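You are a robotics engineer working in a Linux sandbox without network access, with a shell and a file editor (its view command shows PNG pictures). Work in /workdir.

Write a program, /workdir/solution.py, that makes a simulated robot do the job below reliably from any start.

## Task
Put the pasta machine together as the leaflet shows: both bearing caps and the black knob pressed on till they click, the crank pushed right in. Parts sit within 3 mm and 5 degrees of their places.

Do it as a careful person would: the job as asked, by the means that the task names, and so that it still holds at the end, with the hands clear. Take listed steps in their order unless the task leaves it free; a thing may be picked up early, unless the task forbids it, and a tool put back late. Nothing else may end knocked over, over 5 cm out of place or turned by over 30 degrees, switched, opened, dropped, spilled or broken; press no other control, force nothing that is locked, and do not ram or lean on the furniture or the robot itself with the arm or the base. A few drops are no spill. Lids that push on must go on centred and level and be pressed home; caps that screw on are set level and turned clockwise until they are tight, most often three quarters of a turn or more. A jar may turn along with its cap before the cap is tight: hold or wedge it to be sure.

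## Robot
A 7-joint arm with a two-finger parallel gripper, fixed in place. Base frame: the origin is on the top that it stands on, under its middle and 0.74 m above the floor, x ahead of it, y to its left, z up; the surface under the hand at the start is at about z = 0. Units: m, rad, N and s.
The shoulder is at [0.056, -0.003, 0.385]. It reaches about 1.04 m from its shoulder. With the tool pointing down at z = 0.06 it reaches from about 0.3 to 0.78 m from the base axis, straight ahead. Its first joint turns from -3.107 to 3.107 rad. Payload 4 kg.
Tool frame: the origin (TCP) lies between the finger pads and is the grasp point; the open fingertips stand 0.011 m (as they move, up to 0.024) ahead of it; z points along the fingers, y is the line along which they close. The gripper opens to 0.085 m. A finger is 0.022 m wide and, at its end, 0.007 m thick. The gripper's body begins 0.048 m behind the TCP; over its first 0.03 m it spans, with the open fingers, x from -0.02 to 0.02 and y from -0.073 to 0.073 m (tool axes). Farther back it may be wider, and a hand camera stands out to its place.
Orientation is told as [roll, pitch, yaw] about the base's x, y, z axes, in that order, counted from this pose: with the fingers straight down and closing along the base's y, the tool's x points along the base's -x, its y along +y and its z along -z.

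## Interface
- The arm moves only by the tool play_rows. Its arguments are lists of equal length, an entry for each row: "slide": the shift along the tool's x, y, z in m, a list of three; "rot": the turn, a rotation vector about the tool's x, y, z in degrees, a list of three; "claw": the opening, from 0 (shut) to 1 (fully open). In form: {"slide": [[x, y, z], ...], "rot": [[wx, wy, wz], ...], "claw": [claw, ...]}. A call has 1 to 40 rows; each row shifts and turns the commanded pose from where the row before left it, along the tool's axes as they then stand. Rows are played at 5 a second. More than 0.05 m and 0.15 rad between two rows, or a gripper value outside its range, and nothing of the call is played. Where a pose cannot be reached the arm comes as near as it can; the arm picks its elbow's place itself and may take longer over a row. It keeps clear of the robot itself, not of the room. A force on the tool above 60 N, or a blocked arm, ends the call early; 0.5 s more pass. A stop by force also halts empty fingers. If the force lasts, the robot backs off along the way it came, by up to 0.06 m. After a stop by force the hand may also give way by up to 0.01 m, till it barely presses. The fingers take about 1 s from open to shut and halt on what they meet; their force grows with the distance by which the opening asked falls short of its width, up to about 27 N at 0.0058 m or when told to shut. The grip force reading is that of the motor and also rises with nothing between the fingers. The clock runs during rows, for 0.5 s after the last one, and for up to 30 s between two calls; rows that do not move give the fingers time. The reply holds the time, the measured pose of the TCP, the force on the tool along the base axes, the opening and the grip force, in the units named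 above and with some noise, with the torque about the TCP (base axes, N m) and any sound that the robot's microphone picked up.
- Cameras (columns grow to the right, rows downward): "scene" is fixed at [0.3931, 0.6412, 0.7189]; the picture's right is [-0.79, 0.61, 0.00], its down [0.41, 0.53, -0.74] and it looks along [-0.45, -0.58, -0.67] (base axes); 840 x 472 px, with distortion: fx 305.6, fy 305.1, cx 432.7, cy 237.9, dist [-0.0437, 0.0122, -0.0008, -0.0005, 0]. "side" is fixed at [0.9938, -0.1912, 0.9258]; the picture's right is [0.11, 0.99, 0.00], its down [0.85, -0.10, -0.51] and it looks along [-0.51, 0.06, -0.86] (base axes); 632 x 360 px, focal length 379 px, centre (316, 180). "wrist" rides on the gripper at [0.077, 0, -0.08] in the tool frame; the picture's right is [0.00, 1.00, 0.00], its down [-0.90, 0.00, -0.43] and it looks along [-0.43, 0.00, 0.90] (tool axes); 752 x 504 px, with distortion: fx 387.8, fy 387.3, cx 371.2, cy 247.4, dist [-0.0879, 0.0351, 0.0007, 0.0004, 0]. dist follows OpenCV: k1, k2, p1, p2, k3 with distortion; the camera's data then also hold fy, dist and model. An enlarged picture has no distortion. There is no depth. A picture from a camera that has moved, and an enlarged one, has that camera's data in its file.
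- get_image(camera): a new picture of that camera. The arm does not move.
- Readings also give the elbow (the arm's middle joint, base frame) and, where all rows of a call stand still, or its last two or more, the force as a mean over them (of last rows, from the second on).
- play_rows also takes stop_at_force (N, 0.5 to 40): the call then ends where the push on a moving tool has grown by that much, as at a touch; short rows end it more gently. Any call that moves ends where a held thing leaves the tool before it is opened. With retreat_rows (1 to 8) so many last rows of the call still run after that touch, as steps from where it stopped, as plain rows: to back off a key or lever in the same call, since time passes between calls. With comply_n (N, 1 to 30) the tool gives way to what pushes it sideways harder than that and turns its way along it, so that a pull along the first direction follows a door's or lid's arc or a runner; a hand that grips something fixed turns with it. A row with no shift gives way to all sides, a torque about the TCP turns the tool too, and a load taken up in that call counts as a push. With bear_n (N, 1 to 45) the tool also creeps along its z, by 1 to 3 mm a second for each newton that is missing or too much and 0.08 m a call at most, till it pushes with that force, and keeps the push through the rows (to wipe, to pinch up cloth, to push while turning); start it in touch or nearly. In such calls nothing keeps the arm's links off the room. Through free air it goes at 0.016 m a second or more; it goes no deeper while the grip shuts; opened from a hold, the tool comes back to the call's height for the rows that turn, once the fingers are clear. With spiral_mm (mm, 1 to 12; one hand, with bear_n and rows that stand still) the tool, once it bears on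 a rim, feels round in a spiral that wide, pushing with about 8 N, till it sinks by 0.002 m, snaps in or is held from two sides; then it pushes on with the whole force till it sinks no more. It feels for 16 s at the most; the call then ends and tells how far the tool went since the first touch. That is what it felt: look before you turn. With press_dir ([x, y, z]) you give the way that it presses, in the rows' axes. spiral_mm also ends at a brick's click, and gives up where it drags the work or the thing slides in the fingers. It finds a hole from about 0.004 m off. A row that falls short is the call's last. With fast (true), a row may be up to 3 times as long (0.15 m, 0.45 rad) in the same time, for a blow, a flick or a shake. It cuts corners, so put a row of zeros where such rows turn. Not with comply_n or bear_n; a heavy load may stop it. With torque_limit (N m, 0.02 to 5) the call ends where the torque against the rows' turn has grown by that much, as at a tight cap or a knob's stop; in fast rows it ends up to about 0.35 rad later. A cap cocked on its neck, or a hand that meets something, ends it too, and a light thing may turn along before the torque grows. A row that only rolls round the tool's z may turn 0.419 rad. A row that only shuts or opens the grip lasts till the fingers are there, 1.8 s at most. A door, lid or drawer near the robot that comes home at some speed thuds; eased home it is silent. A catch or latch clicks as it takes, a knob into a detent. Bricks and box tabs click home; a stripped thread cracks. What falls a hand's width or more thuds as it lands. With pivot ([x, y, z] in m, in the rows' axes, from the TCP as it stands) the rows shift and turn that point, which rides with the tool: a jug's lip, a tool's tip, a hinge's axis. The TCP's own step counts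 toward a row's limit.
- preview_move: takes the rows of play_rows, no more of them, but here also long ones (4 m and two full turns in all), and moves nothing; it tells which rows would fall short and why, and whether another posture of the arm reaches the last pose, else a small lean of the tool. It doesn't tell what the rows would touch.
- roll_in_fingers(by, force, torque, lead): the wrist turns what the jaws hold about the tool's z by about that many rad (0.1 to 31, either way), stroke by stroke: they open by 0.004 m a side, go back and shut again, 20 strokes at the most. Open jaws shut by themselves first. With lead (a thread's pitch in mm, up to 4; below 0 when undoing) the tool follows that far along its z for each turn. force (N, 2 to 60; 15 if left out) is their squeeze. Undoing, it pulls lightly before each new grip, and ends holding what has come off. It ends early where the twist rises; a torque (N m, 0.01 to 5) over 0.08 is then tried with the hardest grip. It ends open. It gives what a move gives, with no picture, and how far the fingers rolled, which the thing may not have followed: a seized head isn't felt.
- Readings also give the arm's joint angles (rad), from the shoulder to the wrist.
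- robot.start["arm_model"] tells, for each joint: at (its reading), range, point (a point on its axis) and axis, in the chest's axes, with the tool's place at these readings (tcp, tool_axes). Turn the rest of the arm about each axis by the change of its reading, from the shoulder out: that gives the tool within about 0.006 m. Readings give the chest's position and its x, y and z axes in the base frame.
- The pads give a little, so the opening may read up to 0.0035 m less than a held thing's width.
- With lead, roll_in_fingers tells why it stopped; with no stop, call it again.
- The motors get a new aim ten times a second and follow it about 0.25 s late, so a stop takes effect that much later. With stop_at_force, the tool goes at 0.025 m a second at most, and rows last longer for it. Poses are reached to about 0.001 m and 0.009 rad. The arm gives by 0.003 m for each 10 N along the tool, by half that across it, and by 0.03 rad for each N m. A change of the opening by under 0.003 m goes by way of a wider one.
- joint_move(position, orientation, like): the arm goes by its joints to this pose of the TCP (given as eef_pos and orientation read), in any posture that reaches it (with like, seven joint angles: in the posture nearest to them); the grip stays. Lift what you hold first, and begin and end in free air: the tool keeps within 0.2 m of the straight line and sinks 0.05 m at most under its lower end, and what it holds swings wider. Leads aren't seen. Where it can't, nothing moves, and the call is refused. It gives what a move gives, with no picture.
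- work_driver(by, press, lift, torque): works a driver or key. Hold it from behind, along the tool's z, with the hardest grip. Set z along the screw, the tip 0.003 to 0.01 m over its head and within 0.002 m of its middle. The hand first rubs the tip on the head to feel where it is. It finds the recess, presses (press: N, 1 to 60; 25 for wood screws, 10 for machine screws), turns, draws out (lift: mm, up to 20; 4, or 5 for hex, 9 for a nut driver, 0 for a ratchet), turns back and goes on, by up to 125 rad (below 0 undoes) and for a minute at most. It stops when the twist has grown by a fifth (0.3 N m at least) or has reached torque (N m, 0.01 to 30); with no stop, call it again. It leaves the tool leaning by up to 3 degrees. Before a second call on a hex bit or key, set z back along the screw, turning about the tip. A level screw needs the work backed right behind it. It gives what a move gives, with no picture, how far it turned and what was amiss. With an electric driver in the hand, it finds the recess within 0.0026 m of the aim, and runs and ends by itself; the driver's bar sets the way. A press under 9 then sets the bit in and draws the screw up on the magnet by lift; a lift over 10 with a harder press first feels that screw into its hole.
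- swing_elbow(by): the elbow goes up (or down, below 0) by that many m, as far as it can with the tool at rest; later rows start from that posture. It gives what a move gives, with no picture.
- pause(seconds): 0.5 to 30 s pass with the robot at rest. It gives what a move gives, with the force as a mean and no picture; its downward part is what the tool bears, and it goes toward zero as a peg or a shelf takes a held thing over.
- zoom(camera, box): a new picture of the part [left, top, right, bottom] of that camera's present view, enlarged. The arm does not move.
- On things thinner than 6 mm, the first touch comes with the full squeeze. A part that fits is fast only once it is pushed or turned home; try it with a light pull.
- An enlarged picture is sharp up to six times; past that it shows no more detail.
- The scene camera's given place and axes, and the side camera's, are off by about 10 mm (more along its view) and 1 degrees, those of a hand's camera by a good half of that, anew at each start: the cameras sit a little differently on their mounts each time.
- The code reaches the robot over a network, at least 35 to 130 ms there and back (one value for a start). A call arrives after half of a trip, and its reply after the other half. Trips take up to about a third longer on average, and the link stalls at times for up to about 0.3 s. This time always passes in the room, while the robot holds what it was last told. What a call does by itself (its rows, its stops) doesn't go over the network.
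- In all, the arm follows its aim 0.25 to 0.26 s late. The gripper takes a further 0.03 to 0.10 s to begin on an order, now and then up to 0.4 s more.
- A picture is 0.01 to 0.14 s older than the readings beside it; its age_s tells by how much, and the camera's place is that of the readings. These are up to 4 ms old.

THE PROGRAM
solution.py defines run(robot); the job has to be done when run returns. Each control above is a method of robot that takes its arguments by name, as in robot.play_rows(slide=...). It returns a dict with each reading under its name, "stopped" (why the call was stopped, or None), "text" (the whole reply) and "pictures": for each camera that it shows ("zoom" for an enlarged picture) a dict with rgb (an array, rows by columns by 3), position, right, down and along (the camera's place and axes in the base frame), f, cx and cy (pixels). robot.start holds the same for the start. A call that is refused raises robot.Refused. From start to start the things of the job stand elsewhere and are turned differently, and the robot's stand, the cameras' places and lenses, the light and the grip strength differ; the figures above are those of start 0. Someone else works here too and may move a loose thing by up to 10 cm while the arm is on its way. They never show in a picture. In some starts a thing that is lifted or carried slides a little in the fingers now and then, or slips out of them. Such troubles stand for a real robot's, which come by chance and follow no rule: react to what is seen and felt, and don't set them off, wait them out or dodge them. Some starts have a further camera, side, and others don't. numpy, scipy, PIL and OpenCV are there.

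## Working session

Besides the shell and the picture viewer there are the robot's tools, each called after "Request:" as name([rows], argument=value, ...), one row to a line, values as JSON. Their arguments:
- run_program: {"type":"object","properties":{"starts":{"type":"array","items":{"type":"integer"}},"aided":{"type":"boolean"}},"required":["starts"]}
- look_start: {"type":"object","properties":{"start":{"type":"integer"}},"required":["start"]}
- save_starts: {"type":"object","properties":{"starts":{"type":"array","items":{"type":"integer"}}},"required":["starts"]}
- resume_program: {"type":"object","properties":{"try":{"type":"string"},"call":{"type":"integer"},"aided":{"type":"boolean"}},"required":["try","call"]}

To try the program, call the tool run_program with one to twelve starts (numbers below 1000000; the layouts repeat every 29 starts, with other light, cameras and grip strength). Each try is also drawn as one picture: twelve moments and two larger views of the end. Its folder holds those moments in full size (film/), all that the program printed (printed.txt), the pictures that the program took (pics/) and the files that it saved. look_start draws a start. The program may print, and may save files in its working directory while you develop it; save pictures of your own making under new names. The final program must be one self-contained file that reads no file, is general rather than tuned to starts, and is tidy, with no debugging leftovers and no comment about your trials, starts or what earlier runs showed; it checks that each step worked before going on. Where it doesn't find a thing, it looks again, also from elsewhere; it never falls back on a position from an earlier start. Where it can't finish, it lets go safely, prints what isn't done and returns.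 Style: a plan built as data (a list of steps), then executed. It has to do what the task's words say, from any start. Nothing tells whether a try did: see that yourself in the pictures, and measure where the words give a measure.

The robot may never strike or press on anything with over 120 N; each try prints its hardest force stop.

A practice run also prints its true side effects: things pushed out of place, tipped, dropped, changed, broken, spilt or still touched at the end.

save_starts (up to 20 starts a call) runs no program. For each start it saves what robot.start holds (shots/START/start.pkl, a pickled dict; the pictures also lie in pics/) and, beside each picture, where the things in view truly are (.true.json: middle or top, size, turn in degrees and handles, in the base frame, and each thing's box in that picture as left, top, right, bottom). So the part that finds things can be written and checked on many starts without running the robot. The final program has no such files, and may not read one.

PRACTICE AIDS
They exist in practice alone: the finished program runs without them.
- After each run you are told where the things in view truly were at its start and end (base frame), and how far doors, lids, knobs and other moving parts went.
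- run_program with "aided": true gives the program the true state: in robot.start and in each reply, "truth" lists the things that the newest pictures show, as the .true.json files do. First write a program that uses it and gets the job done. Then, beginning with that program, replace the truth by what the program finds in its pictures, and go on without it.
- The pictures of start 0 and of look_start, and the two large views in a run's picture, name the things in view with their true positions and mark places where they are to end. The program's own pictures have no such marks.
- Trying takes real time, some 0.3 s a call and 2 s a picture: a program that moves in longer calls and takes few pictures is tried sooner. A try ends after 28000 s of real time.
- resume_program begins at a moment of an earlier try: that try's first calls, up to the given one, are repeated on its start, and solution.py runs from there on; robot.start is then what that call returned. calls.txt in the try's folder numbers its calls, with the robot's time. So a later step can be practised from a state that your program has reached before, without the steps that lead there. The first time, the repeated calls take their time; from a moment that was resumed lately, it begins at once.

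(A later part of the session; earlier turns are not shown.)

```bash
cd /workdir && sed -n 1080,1600p solution.py
```

```text
    offsets: tuple = (0,)          # other holds along the part, mm
    lift: float = 10               # how far it is lifted straight off the table, mm
    rests: tuple = (np.eye(4),)    # how it lies ready on the table, then how else it may lie there
    twins: tuple = (0, 180)        # turns about its z that leave it looking the same, degrees
    weight: float = 0.4            # N
    spin: int = None               # the axis about which its turn does not matter
    holds: list = ()               # the holds by which it is taken up when it has fallen
    halfway: tuple = ()            # how it may lie between upside down and upright


@dataclass(frozen=True, eq=False)
class Step:
    title: str
    kind: Kind
    seat: np.ndarray               # the part's place in the frame's axes
    gates: tuple                   # how far from there it enters narrow places, mm
    slack: float = 8               # how far the fingers open there, mm
    leans: tuple = (np.eye(4),)    # how it may be held against that place when the fingers let go
    way: tuple = (0, 0, 1)         # the side that it comes from
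    press: tuple = None            # finger gap and height for pressing on it, mm
    clicks: bool = False


ON_ITS_SIDE = (turn(X, 90),)
ALL_ROUND = tuple(range(0, 360, 30))
CRANK_LYING = shift(z=5.1) @ turn(Y, -4.8) @ turn(X, -2.4)
CRANK_OVERTURNED = shift(z=5.1) @ turn(Y, -4.8) @ turn(X, 182.4)
TRAY = Kind('crumb tray', tray_shape(), 56, (0, 0, 15), 7, offsets=(0, 6, 12), halfway=ON_ITS_SIDE,
            holds=[*across(Y, 56, (0, 0, 10), (25, 0, 10), (50, 0, 10)), *across(Z, 19.7, (0, 22, 10), (40, 22, 10))])
SCRAPER = Kind('scraper', scraper_shape(), 16, (0, 0, 6), 4.5, tilt=5, offsets=(5,), halfway=ON_ITS_SIDE,
               holds=[*across(Y, 16, (0, 0, 5), (28, 0, 5), (55, 0, 5)),
                      *across(Z, 16.4, (0, 0, 8.2), (28, 0, 8.2), (55, 0, 8.2)),
                      *across(X, 14.2, (83.7, 0, 23), (83.7, 0, 29)), *across(Y, 9.6, (83.7, 0, 14))])
ROLLER = Kind('steel roller', roller_shape(), 25, (0, 0, 0), 7, tilt=10, lift=20, rests=(shift(z=20.2), shift(z=12.5)),
              weight=2.8, spin=X, holds=all_round(25, (0, 0, 0), (20, 0, 0), (45, 0, 0)))
CAP = Kind('bearing cap', cap_shape(), 54, (0, 0, 23), 6.5, tilt=0, halfway=(turn(Y, 90),),
           holds=[*across(Y, 54, (0, 0, 22)), *across(X, 15.2, (0, 0, 22), (0, 16, 20)), *across(Z, 30, (0, 15, 15))])
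HOPPER = Kind('hopper', hopper_shape(), 54, (0, 0, 45), 18, halfway=(turn(X, 79),),
              holds=[*across(Y, 54, (0, 0, 42), (40, 0, 42)), *across(Y, 47, (0, 0, 18), (50, 0, 18)),
                     *across(X, 2.8, (70.5, 0, 36), (70.5, 8, 41), (70.5, -8, 41), (70.5, 0, 9)),
                     *across(Z, 46, (0, 19, 23))])
LID = Kind('hopper lid', lid_shape(), 21.8, (0, 0, 25), 12, tilt=10,
           holds=[*across(Y, 21.8, (0, 0, 25)), *across(X, 21.8, (0, 0, 25)),
                  *across(Y, 55.4, (0, 0, 9), (25, 0, 9), (50, 0, 9)), *across(Z, 10.4, (28, 17, 5.2), (62, 0, 5.2))])
NOODLE = Kind('noodle attachment', noodle_shape(), 48, (0, 0, 37), 8, weight=5.4, halfway=ON_ITS_SIDE,
              holds=[*across(Y, 48, (0, 0, 34), (20, 0, 34), (0, 0, 14), (20, 0, 14)),
                     *across(Z, 44.5, (0, 18, 22.2), (20, 18, 22.2)), *slantwise(43, 65, (0, 0, 22.2), (20, 0, 22.2))])
CRANK = Kind('crank', crank_shape(), 10, (35, 0, 0), 6, tilt=0, sides=(*EITHER_END, turn(X, 180), turn(Y, 180)),
             rests=(CRANK_LYING, CRANK_OVERTURNED), twins=(0,), weight=1,
             holds=[*all_round(10, (35, 0, 0)), *all_round(21, (98, 67.9, 0)),
                    *across(X, 10, (55.8, 34, 0)), *across(Z, 10, (55.8, 34, 0))])
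KNOB = Kind('gap knob', knob_shape(), 32, (0, 0, 12), 7, tilt=0, sides=tuple(turn(Z, yaw) for yaw in ALL_ROUND),
            twins=ALL_ROUND, spin=Z, halfway=ON_ITS_SIDE,
            holds=[*across(Y, 32, (0, 0, 10)), *across(Z, 19.6, (0, 4, 9.8))])
PLAINEST_FIRST = TRAY, LID, NOODLE, HOPPER, ROLLER, SCRAPER, KNOB, CAP, CRANK

ON_PIN_TIPS = shift(z=27 + 12) @ turn(X, 19) @ shift(z=-27)
ARM_RAISED = tuple(shift(x=6) @ turn(X, side * angle) for angle in (90, 75, 60, 45) for side in (1, -1))
PLAN = [
    Step('crumb tray between the rails', TRAY, shift(0, 0, 10.1), (105, 3)),
    Step('rear scraper into its slots', SCRAPER, shift(0, 13.5, 65.9), (49,), slack=6, press=(0, 16.4)),
    Step('front scraper into its slots', SCRAPER, shift(0, -13.5, 65.9), (49,), slack=4, press=(0, 16.4)),
    Step('rear roller into its slots', ROLLER, shift(0, 13.5, 95), (32,), slack=6, press=(0, 12.5)),
    Step('front roller into its slots', ROLLER, shift(0, -13.5, 95), (32,), slack=5, press=(0, 12.5),
         leans=(turn(X, 48), turn(X, 55))),
    Step('left bearing cap on till it clicks', CAP, shift(-84.1, 0, 100.9), (13.5,), press=(30, 30), clicks=True),
    Step('right bearing cap on till it clicks', CAP, shift(84.1, 0, 100.9), (13.5,), press=(30, 30), clicks=True),
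    Step('hopper onto the pins of the caps', HOPPER, shift(0, 0, 113), (12,)),
    Step('lid onto the hopper', LID, shift(0, 0, 152.2), (7,), press=(0, 32)),
    Step('noodle attachment onto the front pins', NOODLE, shift(0, -72, 40), (6,), slack=6, press=(0, 44.5),
         leans=(ON_PIN_TIPS,)),
    Step('crank right into its socket', CRANK, shift(101, -13.5, 95) @ turn(X, -90), (18,), way=(1, 0, 0),
         leans=ARM_RAISED),
    Step('knob on till it clicks', KNOB, shift(-125, 0, 94.6), (12,), press=(0, 19.6), clicks=True),
]
# These parts lie open and unfastened while the work goes on, so their steps are checked again at the end.
SECOND_CHECKS = [step for step in PLAN if step.kind in (LID, NOODLE, CRANK)]


# ---------------------------------------------------------------- moving among the things

FRAME, LEAFLET, ROLLER_REST, STAND = frame_shape(), leaflet_shape(), roller_rest_shape(), stand_shape()
TABLE = 'table'
ROOM_BEHIND = 0.27                 # how far past the shoulder, toward the machine's back, the hand may go
EMPTY = 0.5                        # the gap of fingers that have shut on nothing, mm
HEIGHTS = np.array([0.07, 0.09, 0.12, 0.15, 0.18, 0.21, 0.24, 0.28, 0.33, 0.40])
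SIDESTEPS = [np.eye(4)] + [turn(Z, way) @ shift(x=far) @ turn(Z, -way)
                           for far in (10, 20, 35, 50, 70) for way in range(0, 360, 45)]


@dataclass(eq=False)
class Part:
    kind: Kind
    pose: np.ndarray

    @property
    def middle(self):
        return carry(self.pose, self.kind.shape.middle)

    @property
    def skin(self):
        return carry(self.pose, self.kind.shape.skin)

    def sits(self, seat, leeway=1):
        """Whether it has this pose, to within so many times the tolerance."""
        offsets = np.array([to_vector(inv(self.pose @ turn(Z, twin)) @ seat) for twin in self.kind.twins]) / leeway
        if self.kind.spin is not None:
            offsets[:, 3 + self.kind.spin] = 0
        return np.any((norm(offsets[:, :3], axis=1) < 2.5 * MM) & (np.degrees(norm(offsets[:, 3:], axis=1)) < 4.2))

    def coincides(self, other, tolerance):
        """Whether the two are alike and fill the same space, to within so many mm."""
        return self.kind is other.kind and cKDTree(self.skin).query(other.skin)[0].max() < tolerance * MM


@dataclass(eq=False)
class Grip:
    cost: float
    pose: np.ndarray               # the tool's, in the part's axes
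    width: float                   # between the pads, mm
    opening: float                 # between the pads as they come, mm

    def clears(self, shape):
        """Whether the open hand can come to this grip without touching the shape."""
        points = hand_skin(round(self.opening))
        return all(shape.distance(carry(self.pose @ shift(z=-back), points), 3 * MM) > 2 * MM for back in (0, 12, 24))


def levelled(kind, T):
    """The pose of a round part, spun so that its y is level and its z is as upright as can be."""
    if kind.spin is None:
        return T
    return max((T @ turn(kind.spin, angle) for angle in range(360)), key=lambda U: U[Z, Z] + U[Z, X] - abs(U[Z, Y]))


def grounded(kind, T):
    """The pose, turned like this one, in which a part lies on the table with its middle over the origin."""
    return pose(-np.r_[carry(T, kind.shape.middle)[:2], carry(T, kind.shape.hull)[:, Z].min()]) @ T


class Bench:
    """What is known to be where: the frame, the leaflet, the loose parts, and the steps whose parts are fitted."""

    def __init__(self):
        self.frame = self.leaflet = self.roller_rest = self.table = None
        self.loose, self.fitted = [], []
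        self.astray = []               # parts that fell, or were otherwise not where they should be, as last known

    def things(self, *without):
        placed = [(shape, shape, T) for shape, T in ((FRAME, self.frame), (LEAFLET, self.leaflet),
                                                     (ROLLER_REST, self.roller_rest), (STAND, np.eye(4)))]
        placed += [(part, part.kind.shape, part.pose) for part in self.loose]
        placed += [(step, step.kind.shape, self.frame @ step.seat) for step in self.fitted]
        return [(shape, T) for thing, shape, T in placed if T is not None and thing not in without]

    def clearance(self, points, *without):
        """How far the points stay from the table, the wall behind it and the things on it, in mm up to 30."""
        lowest = points[:, Z].min()
        least = 30 * MM if TABLE in without else min(lowest + 5 * MM * (lowest > 0), 30 * MM)
        if self.frame is not None:
            least = min(least, ROOM_BEHIND - ((points - SHOULDER) @ self.frame[:3, Y]).max())
        for shape, T in self.things(*without):
            margin = 8 * MM if shape is LEAFLET else 0
            least = shape.distance(carry(inv(T), points), least + margin) - margin
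        return least / MM

    def hand_room(self, tool, gap, *without):
        points = carry(tool, hand_skin(round(gap)))
        return self.clearance(np.vstack([points, forearm(tool)]) if wrist_of(tool)[Z] < 0.34 else points, *without)

    def free_spots(self, part):
        """Places for a part within the stretch of table where things lay at first; near and roomy ones come first."""
        (axes, low, high), spots = self.table, []
        footprint = carry(grounded(part.kind, part.kind.rests[0]), part.kind.shape.skin)[::3] * [1, 1, 0]
        for x, y, yaw in itertools.product(*np.linspace(low, high, 19).T, range(0, 360, 30)):
            spot = pose((x, y, 0)) @ turn(Z, yaw)
            points = carry(spot, footprint)
            inside = min((points[:, :2] - low).min(), (high - points[:, :2]).min()) / MM
            if inside > 0:
                spot, points = axes @ spot, carry(axes, points)
                above = np.vstack([points + 0.005 * UP, points + 0.055 * UP])
                room = min(self.clearance(above, part, TABLE), inside + 15)
                if room > 14:
                    way, stretch = norm((spot[:3, 3] - part.middle)[:2]), abs(norm(spot[:3, 3]) - 0.5)
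                    spots.append((way + 2 * stretch - room / 70, spot))
        return [spot for _, spot in sorted(spots, key=lambda option: option[0])]

    def open_seats(self, kind):
        return [self.frame @ step.seat for step in PLAN if step.kind is kind and step not in self.fitted]

    def could_be(self, part):
        """Whether a part could lie like this: on the table and clear of the other things, or about where it belongs."""
        return (self.clearance(part.skin) > -5 and self.beyond(part.skin).min() == 0
                or any(part.sits(seat, 6) for seat in self.open_seats(part.kind)))

    def beyond(self, places):
        """How far these places lie out of the arm's reach, or in front of where things lay at first."""
        far = np.maximum(norm(places[:, :2], axis=1) - 0.95, 0)
        if self.table is None:
            return far
        axes, low, _ = self.table
        return np.maximum(low[Y] - 0.05 - carry(inv(axes), places)[:, Y], far)

    def wanted(self, kind):
        return sum(step.kind is kind and step not in self.fitted for step in PLAN)

    def lose(self, part):
        self.loose = [other for other in self.loose if other is not part]
        self.astray.append(part)

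    @contextlib.contextmanager
    def instead(self, part, stand_in):
        """For a while, reckons with another part in place of this one."""
        loose, self.loose = self.loose, [*(other for other in self.loose if other is not part), stand_in]
        try:
            yield stand_in
        finally:
            self.loose = loose

    def update(self, seen):
        """Takes in the parts that a survey has seen. One that may be a fallen part only gives a lead."""
        for kind in PLAINEST_FIRST:
            known, alike = ([part for part in parts if part.kind is kind] for parts in (self.loose, seen))
            new = [part for part in alike if not any(part.coincides(other, 10) for other in known)]
            gone = [part for part in known if not any(part.coincides(other, 10) for other in alike)]
            if any(part.kind is kind for part in self.astray):
                self.astray += new
            else:
                self.loose = [part for part in self.loose if part not in gone[:len(new)]] + new
        if self.table is None and seen:
            extent = carry(inv(self.frame), np.vstack([carry(self.frame, FRAME.hull), *(part.skin for part in seen)]))
            self.table = self.frame, extent[:, :2].min(0), extent[:, :2].max(0) + [0, 0.1]
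        rollers = [part.pose for part in seen if part.kind is ROLLER]
        if len(rollers) == 2 and abs(apart(*rollers)[0] - 60) < 5:
            self.roller_rest = flat(pose(np.mean(rollers, 0)[:3, 3], rollers[0][:3, :3]))


@functools.cache
def hand_skin(gap):
    return skin(hand_solids(gap))


@functools.cache
def hand_corners(gap):
    return np.vstack(hand_solids(gap)) * MM


def view_of(target, heading, tilt, distance):
    """The tool pose whose camera looks at the target, standing on its `heading` side."""
    return (pose(target) @ turn(Z, heading) @ TOOL_DOWN @ turn(Y, tilt - CAMERA_TILT) @ shift(z=-distance)
            @ turn(Y, CAMERA_TILT) @ pose(-CAMERA_AT))


class Hand(Arm):
    """The arm with its camera and the part that it holds, keeping clear of what is on the bench."""

    def __init__(self, robot, bench):
        super().__init__(robot)
        self.bench, self.mount = bench, np.eye(4)
        self.held = self.in_hand = self.width = None

    @property
    def load(self):
        """The held part, where it now is."""
        return Part(self.held.kind, self.tool @ self.in_hand)

    def photo(self):
        reply = self.robot.get_image(camera='wrist')
        self.listen(reply)
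        return Picture(reply['pictures']['wrist'], self.tool, self.gap, self.mount)

    def room(self, tool):
        room = self.bench.hand_room(tool, self.gap)
        if self.held:
            room = min(room, self.bench.clearance(carry(tool @ self.in_hand, self.held.kind.shape.skin)))
        return room

    def keeps(self, room, path):
        return all(self.room(T) >= room for T in path)

    def way_out(self, start):
        """The nearest pose beside this one from which the hand can rise, and the room that it has on the way."""
        here = self.room(start)
        for room in (8, min(here, 8) - 2, min(here, 8) - 4):
            for aside in SIDESTEPS:
                beside = aside @ start
                if (self.keeps(room, straight(beside, raised(beside, 0.28), 10))
                        and self.keeps(min(room, here - 1), straight(start, beside, 5))
                        and reachable(beside) >= reachable(start)):
                    return beside, room
        return start, -np.inf

    def travel(self, goal):
        """Goes up, across and down to the goal, by the shortest such way that is clear of everything."""
        if self.room(goal) < -3:
            raise NoWay('there is no room for the hand')
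        for lowest, room in ((0, 15), (0.2, 15), (0.27, 6)):
            with contextlib.suppress(NoWay):
                for up, down in self.ways(goal, lowest, room):
                    self.go([T for T in up[1:] if T[Z, 3] > self.aim[Z, 3] - MM])
                    if self.can_swing(self.joints, down[-1], room / 3):
                        self.swing(joints_for(down[-1]))
                        return self.go(down[-2::-1])
        raise NoWay('there is no clear way')

    def ways(self, goal, lowest, room):
        """Paths up from here and up from the goal, between whose tops the arm can swing; the lowest come first."""
        ups, downs = ([path for path in self.ways_up(start) if path[-1][Z, 3] > lowest] for start in (self.aim, goal))
        downs = [down for down in downs if reachable(*down[::-1], leeway=0.08)]
        for up, down in sorted(itertools.product(ups, downs), key=lambda way: sum(path[-1][Z, 3] ** 2 for path in way)):
            if up[-1][Z, 3] > self.aim[Z, 3] - MM and self.can_swing(postures(up, self.joints)[-1], down[-1], room):
                yield up, down

    def ways_up(self, start):
        """The clear paths from a pose, by way of one beside it, up to each of the heights."""
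        beside, room = self.way_out(start)
        paths = [[start] + straight(start, beside, 8) * (not np.allclose(start, beside))]
        for height in HEIGHTS[HEIGHTS > start[Z, 3] + 0.01]:
            rise = straight(paths[-1][-1], raised(beside, height))
            if self.keeps(room, rise):
                paths.append(paths[-1] + rise)
        return paths

    def can_swing(self, joints, goal, room):
        path = swung(joints, joints_for(goal))
        low = min(T[Z, 3] for T in path) < 0.06 and apart(path[0], goal)[0] > 30
        return not low and self.keeps(room, path)

    def rise(self):
        beside = self.way_out(self.aim)[0]
        self.play(straight(self.aim, beside, 8) + straight(beside, raised(beside, 0.3)))
        self.aim = self.tool

    def shift_by(self, offset, pace=8):
        self.go(straight(self.aim, pose(offset * MM) @ self.aim, pace))

    def look_from(self, views):
        """A picture from the first of these tool poses that the open hand can take."""
        for T in views:
            if reachable(T) and self.bench.hand_room(T, 85) > 16:
                self.travel(T)
                self.fingers(85)
                return self.photo()
        raise NoWay('there is no place to look from')

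    def look_at_held(self):
        """Takes a picture and brings the pose of the part in the fingers up to date, if enough of it shows."""
        if self.gap < EMPTY:
            raise Slip('it is no longer in the fingers')
        picture, kind, before = self.photo(), self.held.kind, self.tool @ self.in_hand
        axes = self.tool @ shift(z=finger_reach(self.width) - 7)
        with contextlib.suppress(Trouble):
            found, support = confirm([picture], kind.shape, before, self.bench.things(), axes,
                                     HELD_STILL, ROLLING if kind is CRANK else SLIDING)
            if support > 0.35:
                self.in_hand = inv(self.tool) @ found
        return picture

    def draw_out(self, distance):
        """Draws the held part out of where it lies: upward if that way is clear, else along the roomiest line."""
        def crowding(way):
            rooms = np.array([self.room(pose(way * far * MM) @ start) for far in steps])
            tight, touching = np.maximum(np.minimum(steps / 3, 4) - rooms, 0), np.maximum(-rooms, 0)
            return np.sum(tight + 3 * touching) + 2 * (1 - way[Z])
        start, steps = self.aim, distance * np.array([0.15, 0.3, 0.5, 0.75, 1])
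        ways = [UP] if crowding(UP) < 3 else sorted([UP, *directions(120)[:56]], key=crowding)
        for way in ways[:4]:
            if not self.feel(pose(way * distance * MM) @ start, 5, 16):
                return
            self.play(straight(self.aim, start, 4))
        self.put_down()
        raise Trouble('it is stuck')

    def put_down(self):
        """Lowers the held part onto whatever is under it and lets go."""
        height = self.load.skin[:, Z].min()
        self.feel(pose(-UP * (height + 3 * MM)) @ self.aim, 4, 6)
        self.bench.lose(self.load)
        self.let_go(12, 40)

    def let_go(self, slack, distance=20):
        """Opens the fingers a little and draws them off."""
        self.fingers(self.width + slack)
        self.held = None
        self.shift_by(-distance * self.aim[:3, Z], 7)


# ---------------------------------------------------------------- taking stock

# Each view is a target in the frame's axes, a heading away from the robot, a tilt and a distance.
OVERVIEWS = [((-200, 0, 0), 0, 25, 560), ((180, 0, 0), 0, 10, 560)]
FAR_VIEWS = [((0, -15, 60), 35, 15, 420), ((0, -15, 60), -20, 0, 290), ((0, -15, 60), -75, 10, 330)]
NEAR_VIEWS = [((0, -40, 50), -70, -20, 170), ((-90, 0, 100), -120, 0, 150), ((90, -10, 100), -120, 0, 150),
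              ((90, -10, 100), 70, 10, 140), ((-90, 0, 100), 70, 10, 140), ((0, -40, 50), 120, -20, 180)]
REGIONS = [(0, -120, 0), (-250, -110, 0), (230, -110, 0), (230, 100, 0), (0, 120, 0), (-250, 100, 0)]
SEARCH_VIEWS = [(region, 0, 20, 380) for region in REGIONS]
FROM_ALL_SIDES = (-135, -10), (-65, -15), (0, 25), (0, -10), (65, -15), (135, -10)


class Stocktaker:
    """Looks over the table and tells the bench what is where."""

    def __init__(self, hand):
        self.hand, self.bench = hand, hand.bench
        self.tint, self.measured = None, False

    def views(self, views):
        """Pictures from these views, or from poses like them; views that cannot be had are left out."""
        pictures = []
        for target, heading, tilt, distance in views:
            target = carry(self.bench.frame, np.array(target) * MM)
            poses = [view_of(target, bearing(target - SHOULDER) + heading, tilt + lean, distance + more)
                     for lean in (0, -15, 15, -25, 30) for more in (0, 25, 50, 100, -50)]
            with contextlib.suppress(NoWay):
                pictures.append(self.hand.look_from(poses))
        return pictures

    def find_frame(self):
        """Makes sure from high above that the frame is where it was, or else finds it."""
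        bench, pictures = self.bench, []
        for heading in (0, -25, 25):
            pictures.append(self.hand.look_from([view_of(ahead(heading, 0.38), heading, 25, 680)]))
            if self.tint is None:
                self.tint = table_tint(pictures[0])
            if bench.frame is not None:
                found, support = refine(pictures, FRAME, bench.frame, bench.things(FRAME), bench.frame, ON_TABLE)
                if support > 0.6:
                    if apart(found, bench.frame)[0] > 2.5 or apart(found, bench.frame)[1] > 1:
                        bench.frame, self.measured = found, False
                    return pictures
            found = Survey(pictures, self.tint, [(STAND, np.eye(4))], bench.beyond).find(FRAME)
            if found is not None:
                bench.frame, self.measured = found, False
                return pictures
        raise Trouble('the frame was not found')

    def measure_frame(self, pictures, earlier=()):
        """Sets the frame's pose and the camera's mount from these pictures, and corrects earlier ones by it."""
        bench, hand = self.bench, self.hand
        frame, mount, support = calibrate(pictures, FRAME, bench.frame, bench.things(FRAME), hand.mount)
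        if support < 0.45:
            raise Trouble('the views of the frame do not agree')
        bench.frame, hand.mount = frame, mount
        for picture in earlier:
            picture.pose = picture.stated @ mount

    def survey(self, pictures):
        """The parts that lie ready on the table."""
        bench = self.bench
        survey = Survey(pictures, self.tint, bench.things(LEAFLET, *bench.loose), bench.beyond)
        leaflet = survey.find(LEAFLET)
        bench.leaflet = bench.leaflet if leaflet is None else leaflet
        found = [(kind, survey.find(kind.shape, kind.rests, 180 if 180 in kind.twins else 360))
                 for kind in PLAINEST_FIRST for _ in range(bench.wanted(kind))]
        return [Part(kind, T) for kind, T in found if T is not None]

    def take_stock(self):
        """Measures the frame, and lists the loose parts."""
        bench = self.bench
        pictures, far = [*self.find_frame(), *self.views(OVERVIEWS)], []
        if not self.measured:
            far = self.views(FAR_VIEWS)
            self.measure_frame(far, pictures)
        seen = self.survey(pictures + far)
        if not bench.loose and (bench.leaflet is None or len(seen) + len(bench.astray) < len(PLAN) - len(bench.fitted)):
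            seen = self.survey(pictures + far + self.views(SEARCH_VIEWS))
        bench.update(seen)
        if not self.measured:
            self.measure_frame(far + self.views(NEAR_VIEWS))
            self.measured = True

    def look_round(self, kind, place, distance, hints=()):
        """The likeliest poses of a part near this place, as seen from all sides."""
        bench = self.bench
        target = carry(inv(bench.frame), place) / MM
        with bench.instead(None, Part(kind, hints[0])) if hints else contextlib.nullcontext():
            pictures = self.views([(target, heading, tilt, distance) for heading, tilt in FROM_ALL_SIDES])
        if not pictures:
            return []
        hints = [*hints, *(seat for seat in bench.open_seats(kind) if norm((seat[:3, 3] - place)[:2]) < 0.15)]
        found = sightings(Survey(pictures, self.tint, bench.things(), bench.beyond), kind.shape, place, hints)
        return [sighting for sighting in found if sighting.evidence > 15 and bench.could_be(Part(kind, sighting.pose))]

    def hunt(self, kind):
        """Finds a part that may lie anyhow: first where it was last known to be, then all over the table."""
        bench, searched = self.bench, []
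        leads = [(part.middle, [part.pose]) for part in reversed(bench.astray) if part.kind is kind]
        for place, hints in leads + [(carry(bench.frame, np.array(region) * MM), []) for region in REGIONS]:
            if all(norm((place - other)[:2]) > 0.09 for other in searched):
                searched.append(place)
                found = self.look_round(kind, place * [1, 1, 0] + 0.03 * UP, 320, hints)
                hints = [sighting.pose for sighting in found if sighting.share > 0.2][:3]
                closer = self.look_round(kind, Part(kind, hints[0]).middle, 200, hints) if hints else []
                if closer and closer[0].share > 0.3:
                    bench.astray = [part for part in bench.astray if part.kind is not kind]
                    bench.loose.append(Part(kind, levelled(kind, closer[0].pose)))
                    return bench.loose[-1]
        raise Missing(f'the {kind.name} was not found')


# ---------------------------------------------------------------- carrying out the plan

ATTEMPTS, SEARCHES, PUSHES = 14, 3, 2
LIGHTLY, FIRMLY = 8, 40            # N
APPROACH = 28                      # how far from a grip the fingers stop for a last look, mm
HANGING_LOOSE, SOCKET_MOUTH = shift(x=8) @ turn(Z, 4), shift(x=24)
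NUDGES = [(0, 0, 0), (0, 0, 0), (0, 0.8, 0), (0, -0.8, 0), (0.8, 0, 0.8), (-0.8, 0, -0.8)]


def usual_grips(part):
    """The grips by which a part is put in."""
    kind = part.kind
    for side, tilt, offset in itertools.product(kind.sides, range(-60, 65, 5), kind.offsets):
        T = shift(*kind.hold) @ side @ shift(x=offset) @ TOOL_DOWN @ turn(Y, tilt)
        slants = np.array([np.radians(tilt), np.arccos(np.clip(-(part.pose @ T)[Z, Z], -1, 1))])
        if np.abs(slants).max() < 1.1:
            past = np.min((kind.depth - 11 * np.abs(np.sin(slants))) / np.cos(slants))
            T = T @ shift(z=past - finger_reach(kind.width))
            cost = abs(tilt - kind.tilt) / 10 + abs(offset) / 10 + strain(part.pose @ T)
            yield Grip(cost, T, kind.width, kind.width + 14)
```

```bash
cd /workdir && sed -n 1600,2060p solution.py
```

```text
def any_grips(part):
    """The grips by which a part may be taken up, however it lies, with the hand clear of the table."""
    kind = part.kind
    for (line, width), twin, angle, side in itertools.product(kind.holds, kind.twins, range(0, 360, 10), EITHER_END):
        axes = turn(Z, twin) @ line @ turn(Y, angle) @ side
        slant = np.degrees(np.arccos(np.clip(-(part.pose @ axes)[Z, Z], -1, 1)))
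        for past in (12, 8, 4, 1, -2) if slant < 78 else ():
            T = axes @ shift(z=past - finger_reach(width))
            if min(carry(part.pose @ T, hand_corners(gap))[:, Z].min() for gap in (width, width + 12)) > 1.2 * MM:
                lever = norm(np.cross(line[:3, 3] - kind.shape.middle, line[:3, Y])) / MM
                cost = (12 - past) ** 2 / 50 + lever * (1 + kind.weight) / 40 + (slant / 40) ** 2
                yield Grip(cost, T, width, width + 10)


def release(kind, rest, grip):
    """The cost of setting a part down so that it comes to this rest, and the pose in which to let go of it.

    Where the hand would meet the table, the part is tilted on an edge, but less than would topple it.
    """
    body, hand = carry(rest, kind.shape.hull), carry(rest @ grip.pose, hand_corners(grip.opening))
    back, tilts = -(rest @ grip.pose)[:3, Z], np.radians(np.arange(0, 91, 3))
    heading = turn(Z, bearing(back))[:3, :3]
    ups = np.outer(np.cos(tilts), UP) + np.outer(np.sin(tilts), heading[:, X])
    lowest, slants = (body @ ups.T).min(0), np.degrees(np.arccos(np.clip(ups @ back, -1, 1)))
    heights, middles = np.maximum(lowest - (hand @ ups.T).min(0) + MM, 0), ups @ carry(rest, kind.shape.middle) - lowest
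    toppling = tilts[1 + np.argmax(np.diff(middles[1:], append=0) < 0)]
    falls = heights + middles - middles[0]
    costs = (4 * (tilts > 0) + 9 * (tilts / toppling) ** 2 + heights / (2 * MM) + falls / MM * (2 + kind.weight) / 40
             + (slants / 50) ** 2 + 99 * ((slants > 78) | (tilts > toppling)))
    i = costs.argmin()
    edge = body[(body @ ups[i]).argmin()]
    tipped = from_vector(np.r_[edge * [1, 1, 0] + heights[i] * UP, -tilts[i] * heading[:, Y]]) @ pose(-edge)
    return costs[i], tipped @ rest


@dataclass(eq=False)
class Landing:
    """A way for a part to lie on the table after it has been set down."""
    rest: np.ndarray
    cost: float = 0                # of what is then left to do till it lies ready
    onward: list = ()              # the grips that do it, in the axes of the spot where it lies


def landings(part):
    """The ways in which a part may be set down: ready, or else so that one more move makes it ready."""
    kind = part.kind
    found = [Landing(grounded(kind, rest)) for rest in kind.rests]
    ready = [landing.rest for landing in found]
    for rest, twins in ((part.pose, (0,)), *((side, kind.twins) for side in kind.halfway)):
        rest = grounded(kind, rest)
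        options = sorted(((grip.cost + min(release(kind, goal, grip)[0] for goal in ready), grip)
                          for grip in any_grips(Part(kind, rest))), key=lambda option: option[0])
        options = list(itertools.islice((option for option in options if option[1].clears(kind.shape)), 12))
        if options:
            least = min(options[0][0], 60)
            onward = [replace(grip, pose=rest @ grip.pose) for cost, grip in options if cost < options[0][0] + 2]
            found += [Landing(rest @ turn(Z, twin), 3 + least, onward) for twin in twins]
    return found


class Job:
    def __init__(self, robot):
        self.bench = Bench()
        self.hand = Hand(robot, self.bench)
        self.stocktaker = Stocktaker(self.hand)
        self.tried = []

    # -------- picking up and setting down

    def misgiving(self, part, grip):
        """A cost for each grip like this one that has been tried in vain, so that others get their turn."""
        likes = [turn(Z, twin) @ grip.pose @ side for twin in part.kind.twins for side in EITHER_END]
        unlike = [min(norm((T - tried)[:3] / [1.4, 1.4, 1.4, 0.025]) for T in likes) for tried in self.tried]
        return 5 * np.exp(-np.square(unlike)).sum()

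    def room_for(self, part, grip):
        """How far the open hand stays from the things round the part as it comes to grip it, in mm."""
        tool = part.pose @ grip.pose
        return min(self.bench.hand_room(tool @ shift(z=-back), grip.opening - 2, part) for back in (0, 14, APPROACH))

    def fitting_grip(self, step, part):
        """The grip that suits both taking the part and putting it in, and the pose in which it goes in; or None."""
        bench, least, best = self.bench, np.inf, None
        back = pose(bench.frame[:3, :3] @ step.way * 30 * MM)
        seats = [(rank, step.seat @ lean @ turn(Z, twin))
                 for rank, lean in enumerate(step.leans) for twin in step.kind.twins]
        options = [(grip.cost + rank + strain(bench.frame @ seat @ grip.pose) + self.misgiving(part, grip), grip, seat)
                   for grip in usual_grips(part) if reachable(part.pose @ grip.pose) for rank, seat in seats]
        for cost, grip, seat in sorted(options, key=lambda option: option[0]):
            tool = bench.frame @ seat @ grip.pose
            if cost < least and reachable(back @ tool) and within_reach(tool) and within_reach(part.pose @ grip.pose):
                here, there = self.room_for(part, grip), bench.hand_room(tool, grip.width + step.slack, part)
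                cost += max(0, 6 - here) + max(0, 7 - there) / 2
                if here > 0 and there > -3 and cost < least:
                    least, best = cost, (grip, seat)
        return best

    def can_take(self, part, grip):
        return within_reach(part.pose @ grip.pose) and self.room_for(part, grip) > 4

    def places(self, step, part, grip, landing, spots):
        """Where to let go of a part held this way so that the work can go on, and how it should then lie."""
        bench, tipped = self.bench, release(part.kind, landing.rest, grip)[1]
        onward = [replace(other, pose=inv(landing.rest) @ other.pose) for other in landing.onward]

        def roomy(spot):
            tool = spot @ tipped @ grip.pose
            lying = (carry(spot @ T, part.kind.shape.skin) for T in (tipped, landing.rest))
            leaving = (pose(UP * 4 * MM) @ tool @ shift(z=-back) for back in (0, 40))
            return (reachable(tool) and strain(tool) < 1.7 and within_reach(tool)
                    and all(bench.clearance(points, part, TABLE) > 8 for points in lying)
                    and all(bench.hand_room(T, grip.opening, part) > 8 for T in leaving))

        for spot in itertools.islice(filter(roomy, spots), 40 if onward else 20):
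            with bench.instead(part, Part(part.kind, spot @ landing.rest)) as stand_in:
                if onward:
                    suits = any(self.can_take(stand_in, other) for other in onward)
                else:
                    suits = self.fitting_grip(step, stand_in)
            if suits:
                yield spot @ tipped, spot @ landing.rest

    def righting_grip(self, step, part):
        """The grip that brings a part nearest to lying ready."""
        spots, goals, options, clear = self.bench.free_spots(part), landings(part), [], []
        for grip in any_grips(part):
            if reachable(tool := part.pose @ grip.pose):
                cost = grip.cost + strain(tool) + self.misgiving(part, grip)
                options += [(cost + goal.cost + release(part.kind, goal.rest, grip)[0], grip, goal) for goal in goals]
        for cost, grip, goal in sorted(options, key=lambda option: option[0]):
            if cost > 99 or sum(option[0] < cost for option in clear) >= 30:
                break
            if sum(option[2] is goal for option in clear if option[0] < cost) < 10 and grip.clears(part.kind.shape):
                if within_reach(part.pose @ grip.pose) and (room := self.room_for(part, grip)) > 0:
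                    clear.append((cost + max(0, 4 - room) ** 2 / 2, grip, goal))
        for cost, grip, goal in sorted(clear, key=lambda option: option[0]):
            if any(self.places(step, part, grip, goal, spots)):
                return grip
        self.bench.lose(part)
        raise Trouble('there is no way to hold it')

    def look_at(self, part, picture):
        """Brings the pose of a loose part up to date, unless other things hide it."""
        shape, others, middle = part.kind.shape, self.bench.things(part), pose(part.middle)
        if not in_view(picture, shape, part.pose, others):
            return
        found = refine([picture], shape, part.pose, others, middle, ON_TABLE)[0]
        backing = Match(picture, shape, found, others, 4).backing(flat(found))
        if backing < 0.42 or norm(carry(found, shape.middle) - part.middle) > 8 * MM:
            raise Trouble('it is not where it was')
        part.pose = found

    def reach_for(self, part, grip):
        """Closes the fingers on a loose part."""
        hand = self.hand

        def tool(back=0):
            return part.pose @ grip.pose @ shift(z=-back)

        self.look_at(part, hand.look_from(aside @ raised(pose(UP * up * MM) @ tool(100 - up), 0)
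                                          for aside in SIDESTEPS for up in (40, 70, 100)))
        hand.fingers(grip.opening)
        hand.travel(tool(APPROACH))
        hand.settle(tool(APPROACH), 1.0)
        self.look_at(part, hand.photo())
        self.tried.append(grip.pose)
        if not hand.feel(tool(), 4, 6):
            hand.settle(tool(), 0.8, 2)
        elif apart(hand.tool, tool())[0] > 2.5:
            hand.play(straight(hand.aim, tool(APPROACH), 6))
            raise Trouble('the fingers met something on their way')
        hand.fingers(0)
        if not max(grip.width - 7, EMPTY) < hand.gap < grip.width + 4:
            hand.fingers(grip.opening)
            hand.play(straight(hand.aim, tool(APPROACH), 6))
            raise Trouble('the fingers did not close on it')

    def pick(self, part, grip):
        hand, bench = self.hand, self.bench
        try:
            self.reach_for(part, grip)
        except Trouble:
            bench.lose(part)
            raise
        bench.loose.remove(part)
        hand.held, hand.in_hand, hand.width, hand.clicked = part, inv(hand.tool) @ part.pose, grip.width, False
        if bench.clearance(part.skin + UP * part.kind.lift * MM) > 6:
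            hand.shift_by(UP * part.kind.lift, 6)
        else:
            hand.draw_out(45)
        hand.look_at_held()

    def bring_to_free_spot(self, step):
        """Brings the held part over a place for it. Gives the pose in which to let go, and how it should then lie."""
        hand = self.hand
        part, grip = hand.load, Grip(0, inv(hand.in_hand), hand.width, hand.width + 10)
        spots = self.bench.free_spots(part)
        options = [(goal.cost + release(part.kind, goal.rest, grip)[0], goal) for goal in landings(part)]
        for cost, goal in sorted(options, key=lambda option: option[0]):
            for tipped, lying in self.places(step, part, grip, goal, spots) if cost < 99 else ():
                with contextlib.suppress(NoWay):
                    hand.travel(pose(UP * 20 * MM) @ tipped @ grip.pose)
                    return tipped, lying, not goal.onward and max(apart(tipped, lying)) < 2
        hand.put_down()
        raise Trouble('there is no place to set it down')

    def set_aside(self, step):
        """Sets the held part down on a free spot, lying as nearly ready as the grip allows."""
        hand, bench = self.hand, self.bench
        tipped, lying, ready = self.bring_to_free_spot(step)
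        part = Part(hand.held.kind, lying)
        hand.look_at_held()
        hand.feel(pose(UP * 4 * MM) @ tipped @ inv(hand.in_hand), 4, 6)
        hand.feel(pose(UP * -3 * MM * (max(apart(tipped, lying)) < 2)) @ tipped @ inv(hand.in_hand), 1.2, 5)
        bench.loose.append(part)
        hand.let_go(10, 20 if ready else 45)
        if not ready:
            hand.rise()
            bench.lose(part)

    # -------- putting in

    def follow_frame(self, pictures, others):
        """Checks that the frame is still there, and follows it if it has been shifted a little."""
        bench = self.bench
        found, support = confirm(pictures, FRAME, bench.frame, others, bench.frame, STANDING_STILL, ON_TABLE)
        distance, angle = apart(found, bench.frame)
        if support < 0.5:
            self.stocktaker.measured = False
            raise Trouble('the frame is not where it was')
        if distance > 1 or angle > 0.5:
            bench.frame = found

    def put_in(self, step, seat):
        """Brings the held part through the step's gates to its seat, by sight and by touch."""
        hand, bench = self.hand, self.bench

        def tool_for(distance, nudge=(0, 0, 0)):
            return bench.frame @ shift(*(np.multiply(step.way, distance) + nudge)) @ seat @ inv(hand.in_hand)

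        def distance():
            return (inv(bench.frame) @ hand.tool @ hand.in_hand - seat)[:3, 3] @ step.way / MM

        def enters(gate, nudge):
            hand.feel(tool_for(gate + 4), 4, 7)
            hand.look_at_held()
            hand.settle(tool_for(gate + 2, nudge))
            before = hand.in_hand
            hand.feel(tool_for(gate - 4, nudge), 1.2, 7)
            hand.look_at_held()
            return apart(before, hand.in_hand)[1] < 1.5 and distance() < max(gate - 2.5, 2.5)

        def sinks():
            if distance() > 5:
                hand.feel(tool_for(3), 4, 7)
            for pace, force in ((1, 7), (0.6, 4), (0.6, 8)):
                hand.feel(tool_for(-2.5), pace, force)
                hand.look_at_held()
                if distance() < 2.8 or hand.clicked:
                    return True
            return distance() < 5

        hand.travel(tool_for(step.gates[0] + 14))
        picture = hand.look_at_held()
        self.follow_frame([picture], [*bench.things(FRAME), (step.kind.shape, hand.tool @ hand.in_hand)])
        try:
            if not all(any(enters(gate, nudge) for nudge in NUDGES) for gate in step.gates) or not sinks():
                raise Trouble('it does not go in')
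        except Trouble:
            hand.play(straight(hand.aim, tool_for(step.gates[0] + 14), 4))
            raise
        bench.fitted.append(step)
        hand.let_go(step.slack)

    # -------- pushing home and checking

    def press(self, step):
        """Presses on the middle of a fitted part with the fingertips."""
        hand, (gap, height), force = self.hand, step.press, FIRMLY if step.clicks else LIGHTLY
        spot, back = self.bench.frame @ step.seat @ shift(z=height), shift(z=-finger_reach(gap))
        poses = [(abs(tilt) / 5, spot @ side @ TOOL_DOWN @ turn(Y, tilt) @ back)
                 for side in step.kind.sides for tilt in range(-20, 25, 5)]
        poses = [(cost + strain(T) + apart(T, hand.aim)[1] / 60, T) for cost, T in poses
                 if within_reach(T) and self.bench.hand_room(T, gap, step) > 1]
        if not poses:
            raise NoWay('there is no room to press on it')
        top = min(poses, key=lambda option: option[0])[1]
        over = pose(UP * 12 * MM) @ top
        if apart(hand.aim, over)[0] > 25 or apart(hand.aim, over)[1] > 12:
            hand.travel(pose(UP * 25 * MM) @ top)
        hand.fingers(gap)
        hand.settle(over, 1, 1)
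        hand.feel(pose(UP * -0.6 * force * MM) @ top, 1, force)
        hand.go(straight(hand.aim, over, 8))

    def push_crank_in(self, step):
        """Takes the hanging crank at its bend, which sets its arm upright, lifts it level and pushes it right in."""
        hand, bench = self.hand, self.bench
        part = self.inspect(step, HANGING_LOOSE)
        seat = bench.frame @ step.seat
        out, _, _, _, sideways, droop = to_vector(inv(seat) @ part.pose)
        sag = from_vector(np.array([0, 0, 0, 0, sideways, droop]))
        hanging = seat @ SOCKET_MOUTH @ sag @ inv(SOCKET_MOUTH) @ pose((out, 0, 0))
        grips = [shift(52, 18, 0) @ turn(X, -90) @ turn(Z, heading) @ turn(Y, tilt) @ shift(z=-finger_reach(10))
                 for heading in (0, 180) for tilt in (0, -10, 10, -20, 20)]
        grips = [T for T in grips if within_reach(hanging @ T) and bench.hand_room(seat @ T, 40, step) > 3]
        if not grips:
            raise NoWay('there is no room to push it')
        grip = min(grips, key=lambda T: strain(hanging @ T))
        hand.travel(pose(UP * 0.05) @ hanging @ grip)
        hand.fingers(40)
        hand.feel(hanging @ grip, 4, 6)
        hand.settle(hanging @ grip)
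        try:
            hand.fingers(0)
            if abs(hand.gap - CRANK.width) < 4:
                level = seat @ inv(hanging) @ hand.tool
                hand.settle(pose(seat[:3, X] * out) @ level, 0.5, 2)
                hand.feel(pose(seat[:3, X] * -6 * MM) @ level, 0.7, LIGHTLY)
        finally:
            hand.fingers(18)
            hand.shift_by(-20 * hand.aim[:3, Z], 7)

    def disown(self, step):
        """Counts the step's part as astray, unless it has clicked on."""
        if not (step.clicks and self.hand.clicked):
            self.bench.fitted.remove(step)
            self.bench.lose(Part(step.kind, self.bench.frame @ step.seat))

    def inspect(self, step, offset=np.eye(4)):
        """The part at the step's place, or at this offset from it, as seen from above and from the front."""
        hand, bench, shape = self.hand, self.bench, step.kind.shape
        middle = carry(bench.frame @ step.seat, shape.middle)
        pictures = []
        for headings, tilts in (((0, 180), (10, 0, 20)), ((-90, -65, -115), (-20, -10))):
            views = [(rank / 4, view_of(middle, bearing(bench.frame[:3, X]) + heading, tilt, distance))
                     for rank, (distance, tilt) in enumerate(itertools.product((180, 220, 260), tilts))
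                     for heading in headings]
            views.sort(key=lambda view: view[0] + np.abs(joints_for(view[1]) - hand.joints).max() / 4)
            pictures.append(hand.look_from(T for _, T in views))
        self.follow_frame(pictures, bench.things(FRAME))
        seat, others = bench.frame @ step.seat, bench.things(step)
        axes, doubt = (seat @ SOCKET_MOUTH, DANGLING) if step.kind is CRANK else (seat, ASKEW)
        found, support = confirm(pictures, shape, seat @ offset, others, axes, SITTING, doubt)
        if support < 0.55:
            found, support = refine(pictures, shape, seat @ offset, others, axes, 1.5 * doubt)
        if support < 0.55:
            self.disown(step)
            raise Trouble('it is not to be seen at its place')
        return Part(step.kind, found)

    def is_home(self, step):
        return (self.hand.clicked or not step.clicks) and self.inspect(step).sits(self.bench.frame @ step.seat)

    def drive_home(self, step):
        """Pushes on the part, if need be, till it is heard and seen to be home."""
        for _ in range(PUSHES):
            if self.is_home(step):
                return
            with contextlib.suppress(NoWay):
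                if step.kind is CRANK:
                    self.push_crank_in(step)
                elif step.press:
                    self.press(step)
        if not self.is_home(step):
            self.disown(step)
            raise Trouble('it does not sit in its place')

    # -------- the steps

    def fetch(self, kind):
        """The part of this kind to take next. One that has gone astray comes first."""
        bench = self.bench
        parts = [part for part in bench.loose if part.kind is kind]
        if len(parts) < bench.wanted(kind):
            return self.stocktaker.hunt(kind)
        return min(parts, key=lambda part: norm(part.pose[:3, 3]))

    def advance(self, step):
        """Does the step, or else brings its part to where it can be done from. Tells whether the step is done."""
        bench = self.bench
        if step not in bench.fitted:
            part = self.fetch(step.kind)
            if part.sits(bench.frame @ step.seat, 6 if step.kind is CRANK else 1):
                bench.loose.remove(part)
                bench.fitted.append(step)
                self.hand.clicked = False
            elif choice := self.fitting_grip(step, part):
                self.pick(part, choice[0])
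                self.tried.pop()
                self.put_in(step, choice[1])
            else:
                self.pick(part, self.righting_grip(step, part))
                self.set_aside(step)
                return False
            if step.kind is CRANK:
                self.push_crank_in(step)
        self.drive_home(step)
        return True

    def free_hand(self, step):
        """Sets down whatever the hand holds and rises clear of the table."""
        if self.hand.held:
            self.set_aside(step)
        self.hand.rise()

    def carry_out(self, step):
        """Works at the step till it is done, taking stock anew after any trouble."""
        hand, troubled, searches, self.tried = self.hand, False, 0, []
        for _ in range(ATTEMPTS):
            try:
                if troubled or not self.stocktaker.measured:
                    self.free_hand(step)
                    self.stocktaker.take_stock()
                troubled = False
                if self.advance(step):
                    return
            except (Trouble, ValueError) as trouble:       # a ValueError: nothing was seen to reckon with
                print(f'{step.title}: {trouble}')
                troubled, searches = True, searches + isinstance(trouble, Missing)
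                if isinstance(trouble, Slip) and hand.held:
                    self.bench.lose(hand.load)
                    hand.held = None
                if searches == SEARCHES:
                    raise
        raise Trouble('all attempts are used up')

    def withdraw(self, step):
        """Leaves the hand empty and clear of everything, however the work has ended."""
        for let_go in (functools.partial(self.set_aside, step), self.hand.put_down):
            with contextlib.suppress(Trouble, ValueError):
                if self.hand.held:
                    let_go()
        with contextlib.suppress(Trouble):
            self.hand.rise()


def run(robot):
    job = Job(robot)
    for step in PLAN + SECOND_CHECKS:
        try:
            job.carry_out(step)
        except Exception as trouble:
            print(f'Giving up: {trouble}')
            for left in PLAN:
                if left is step or left not in job.bench.fitted:
                    print(f'Not done: {left.title}')
            break
    else:
        print('The pasta machine is put together.')
    job.withdraw(step)
```

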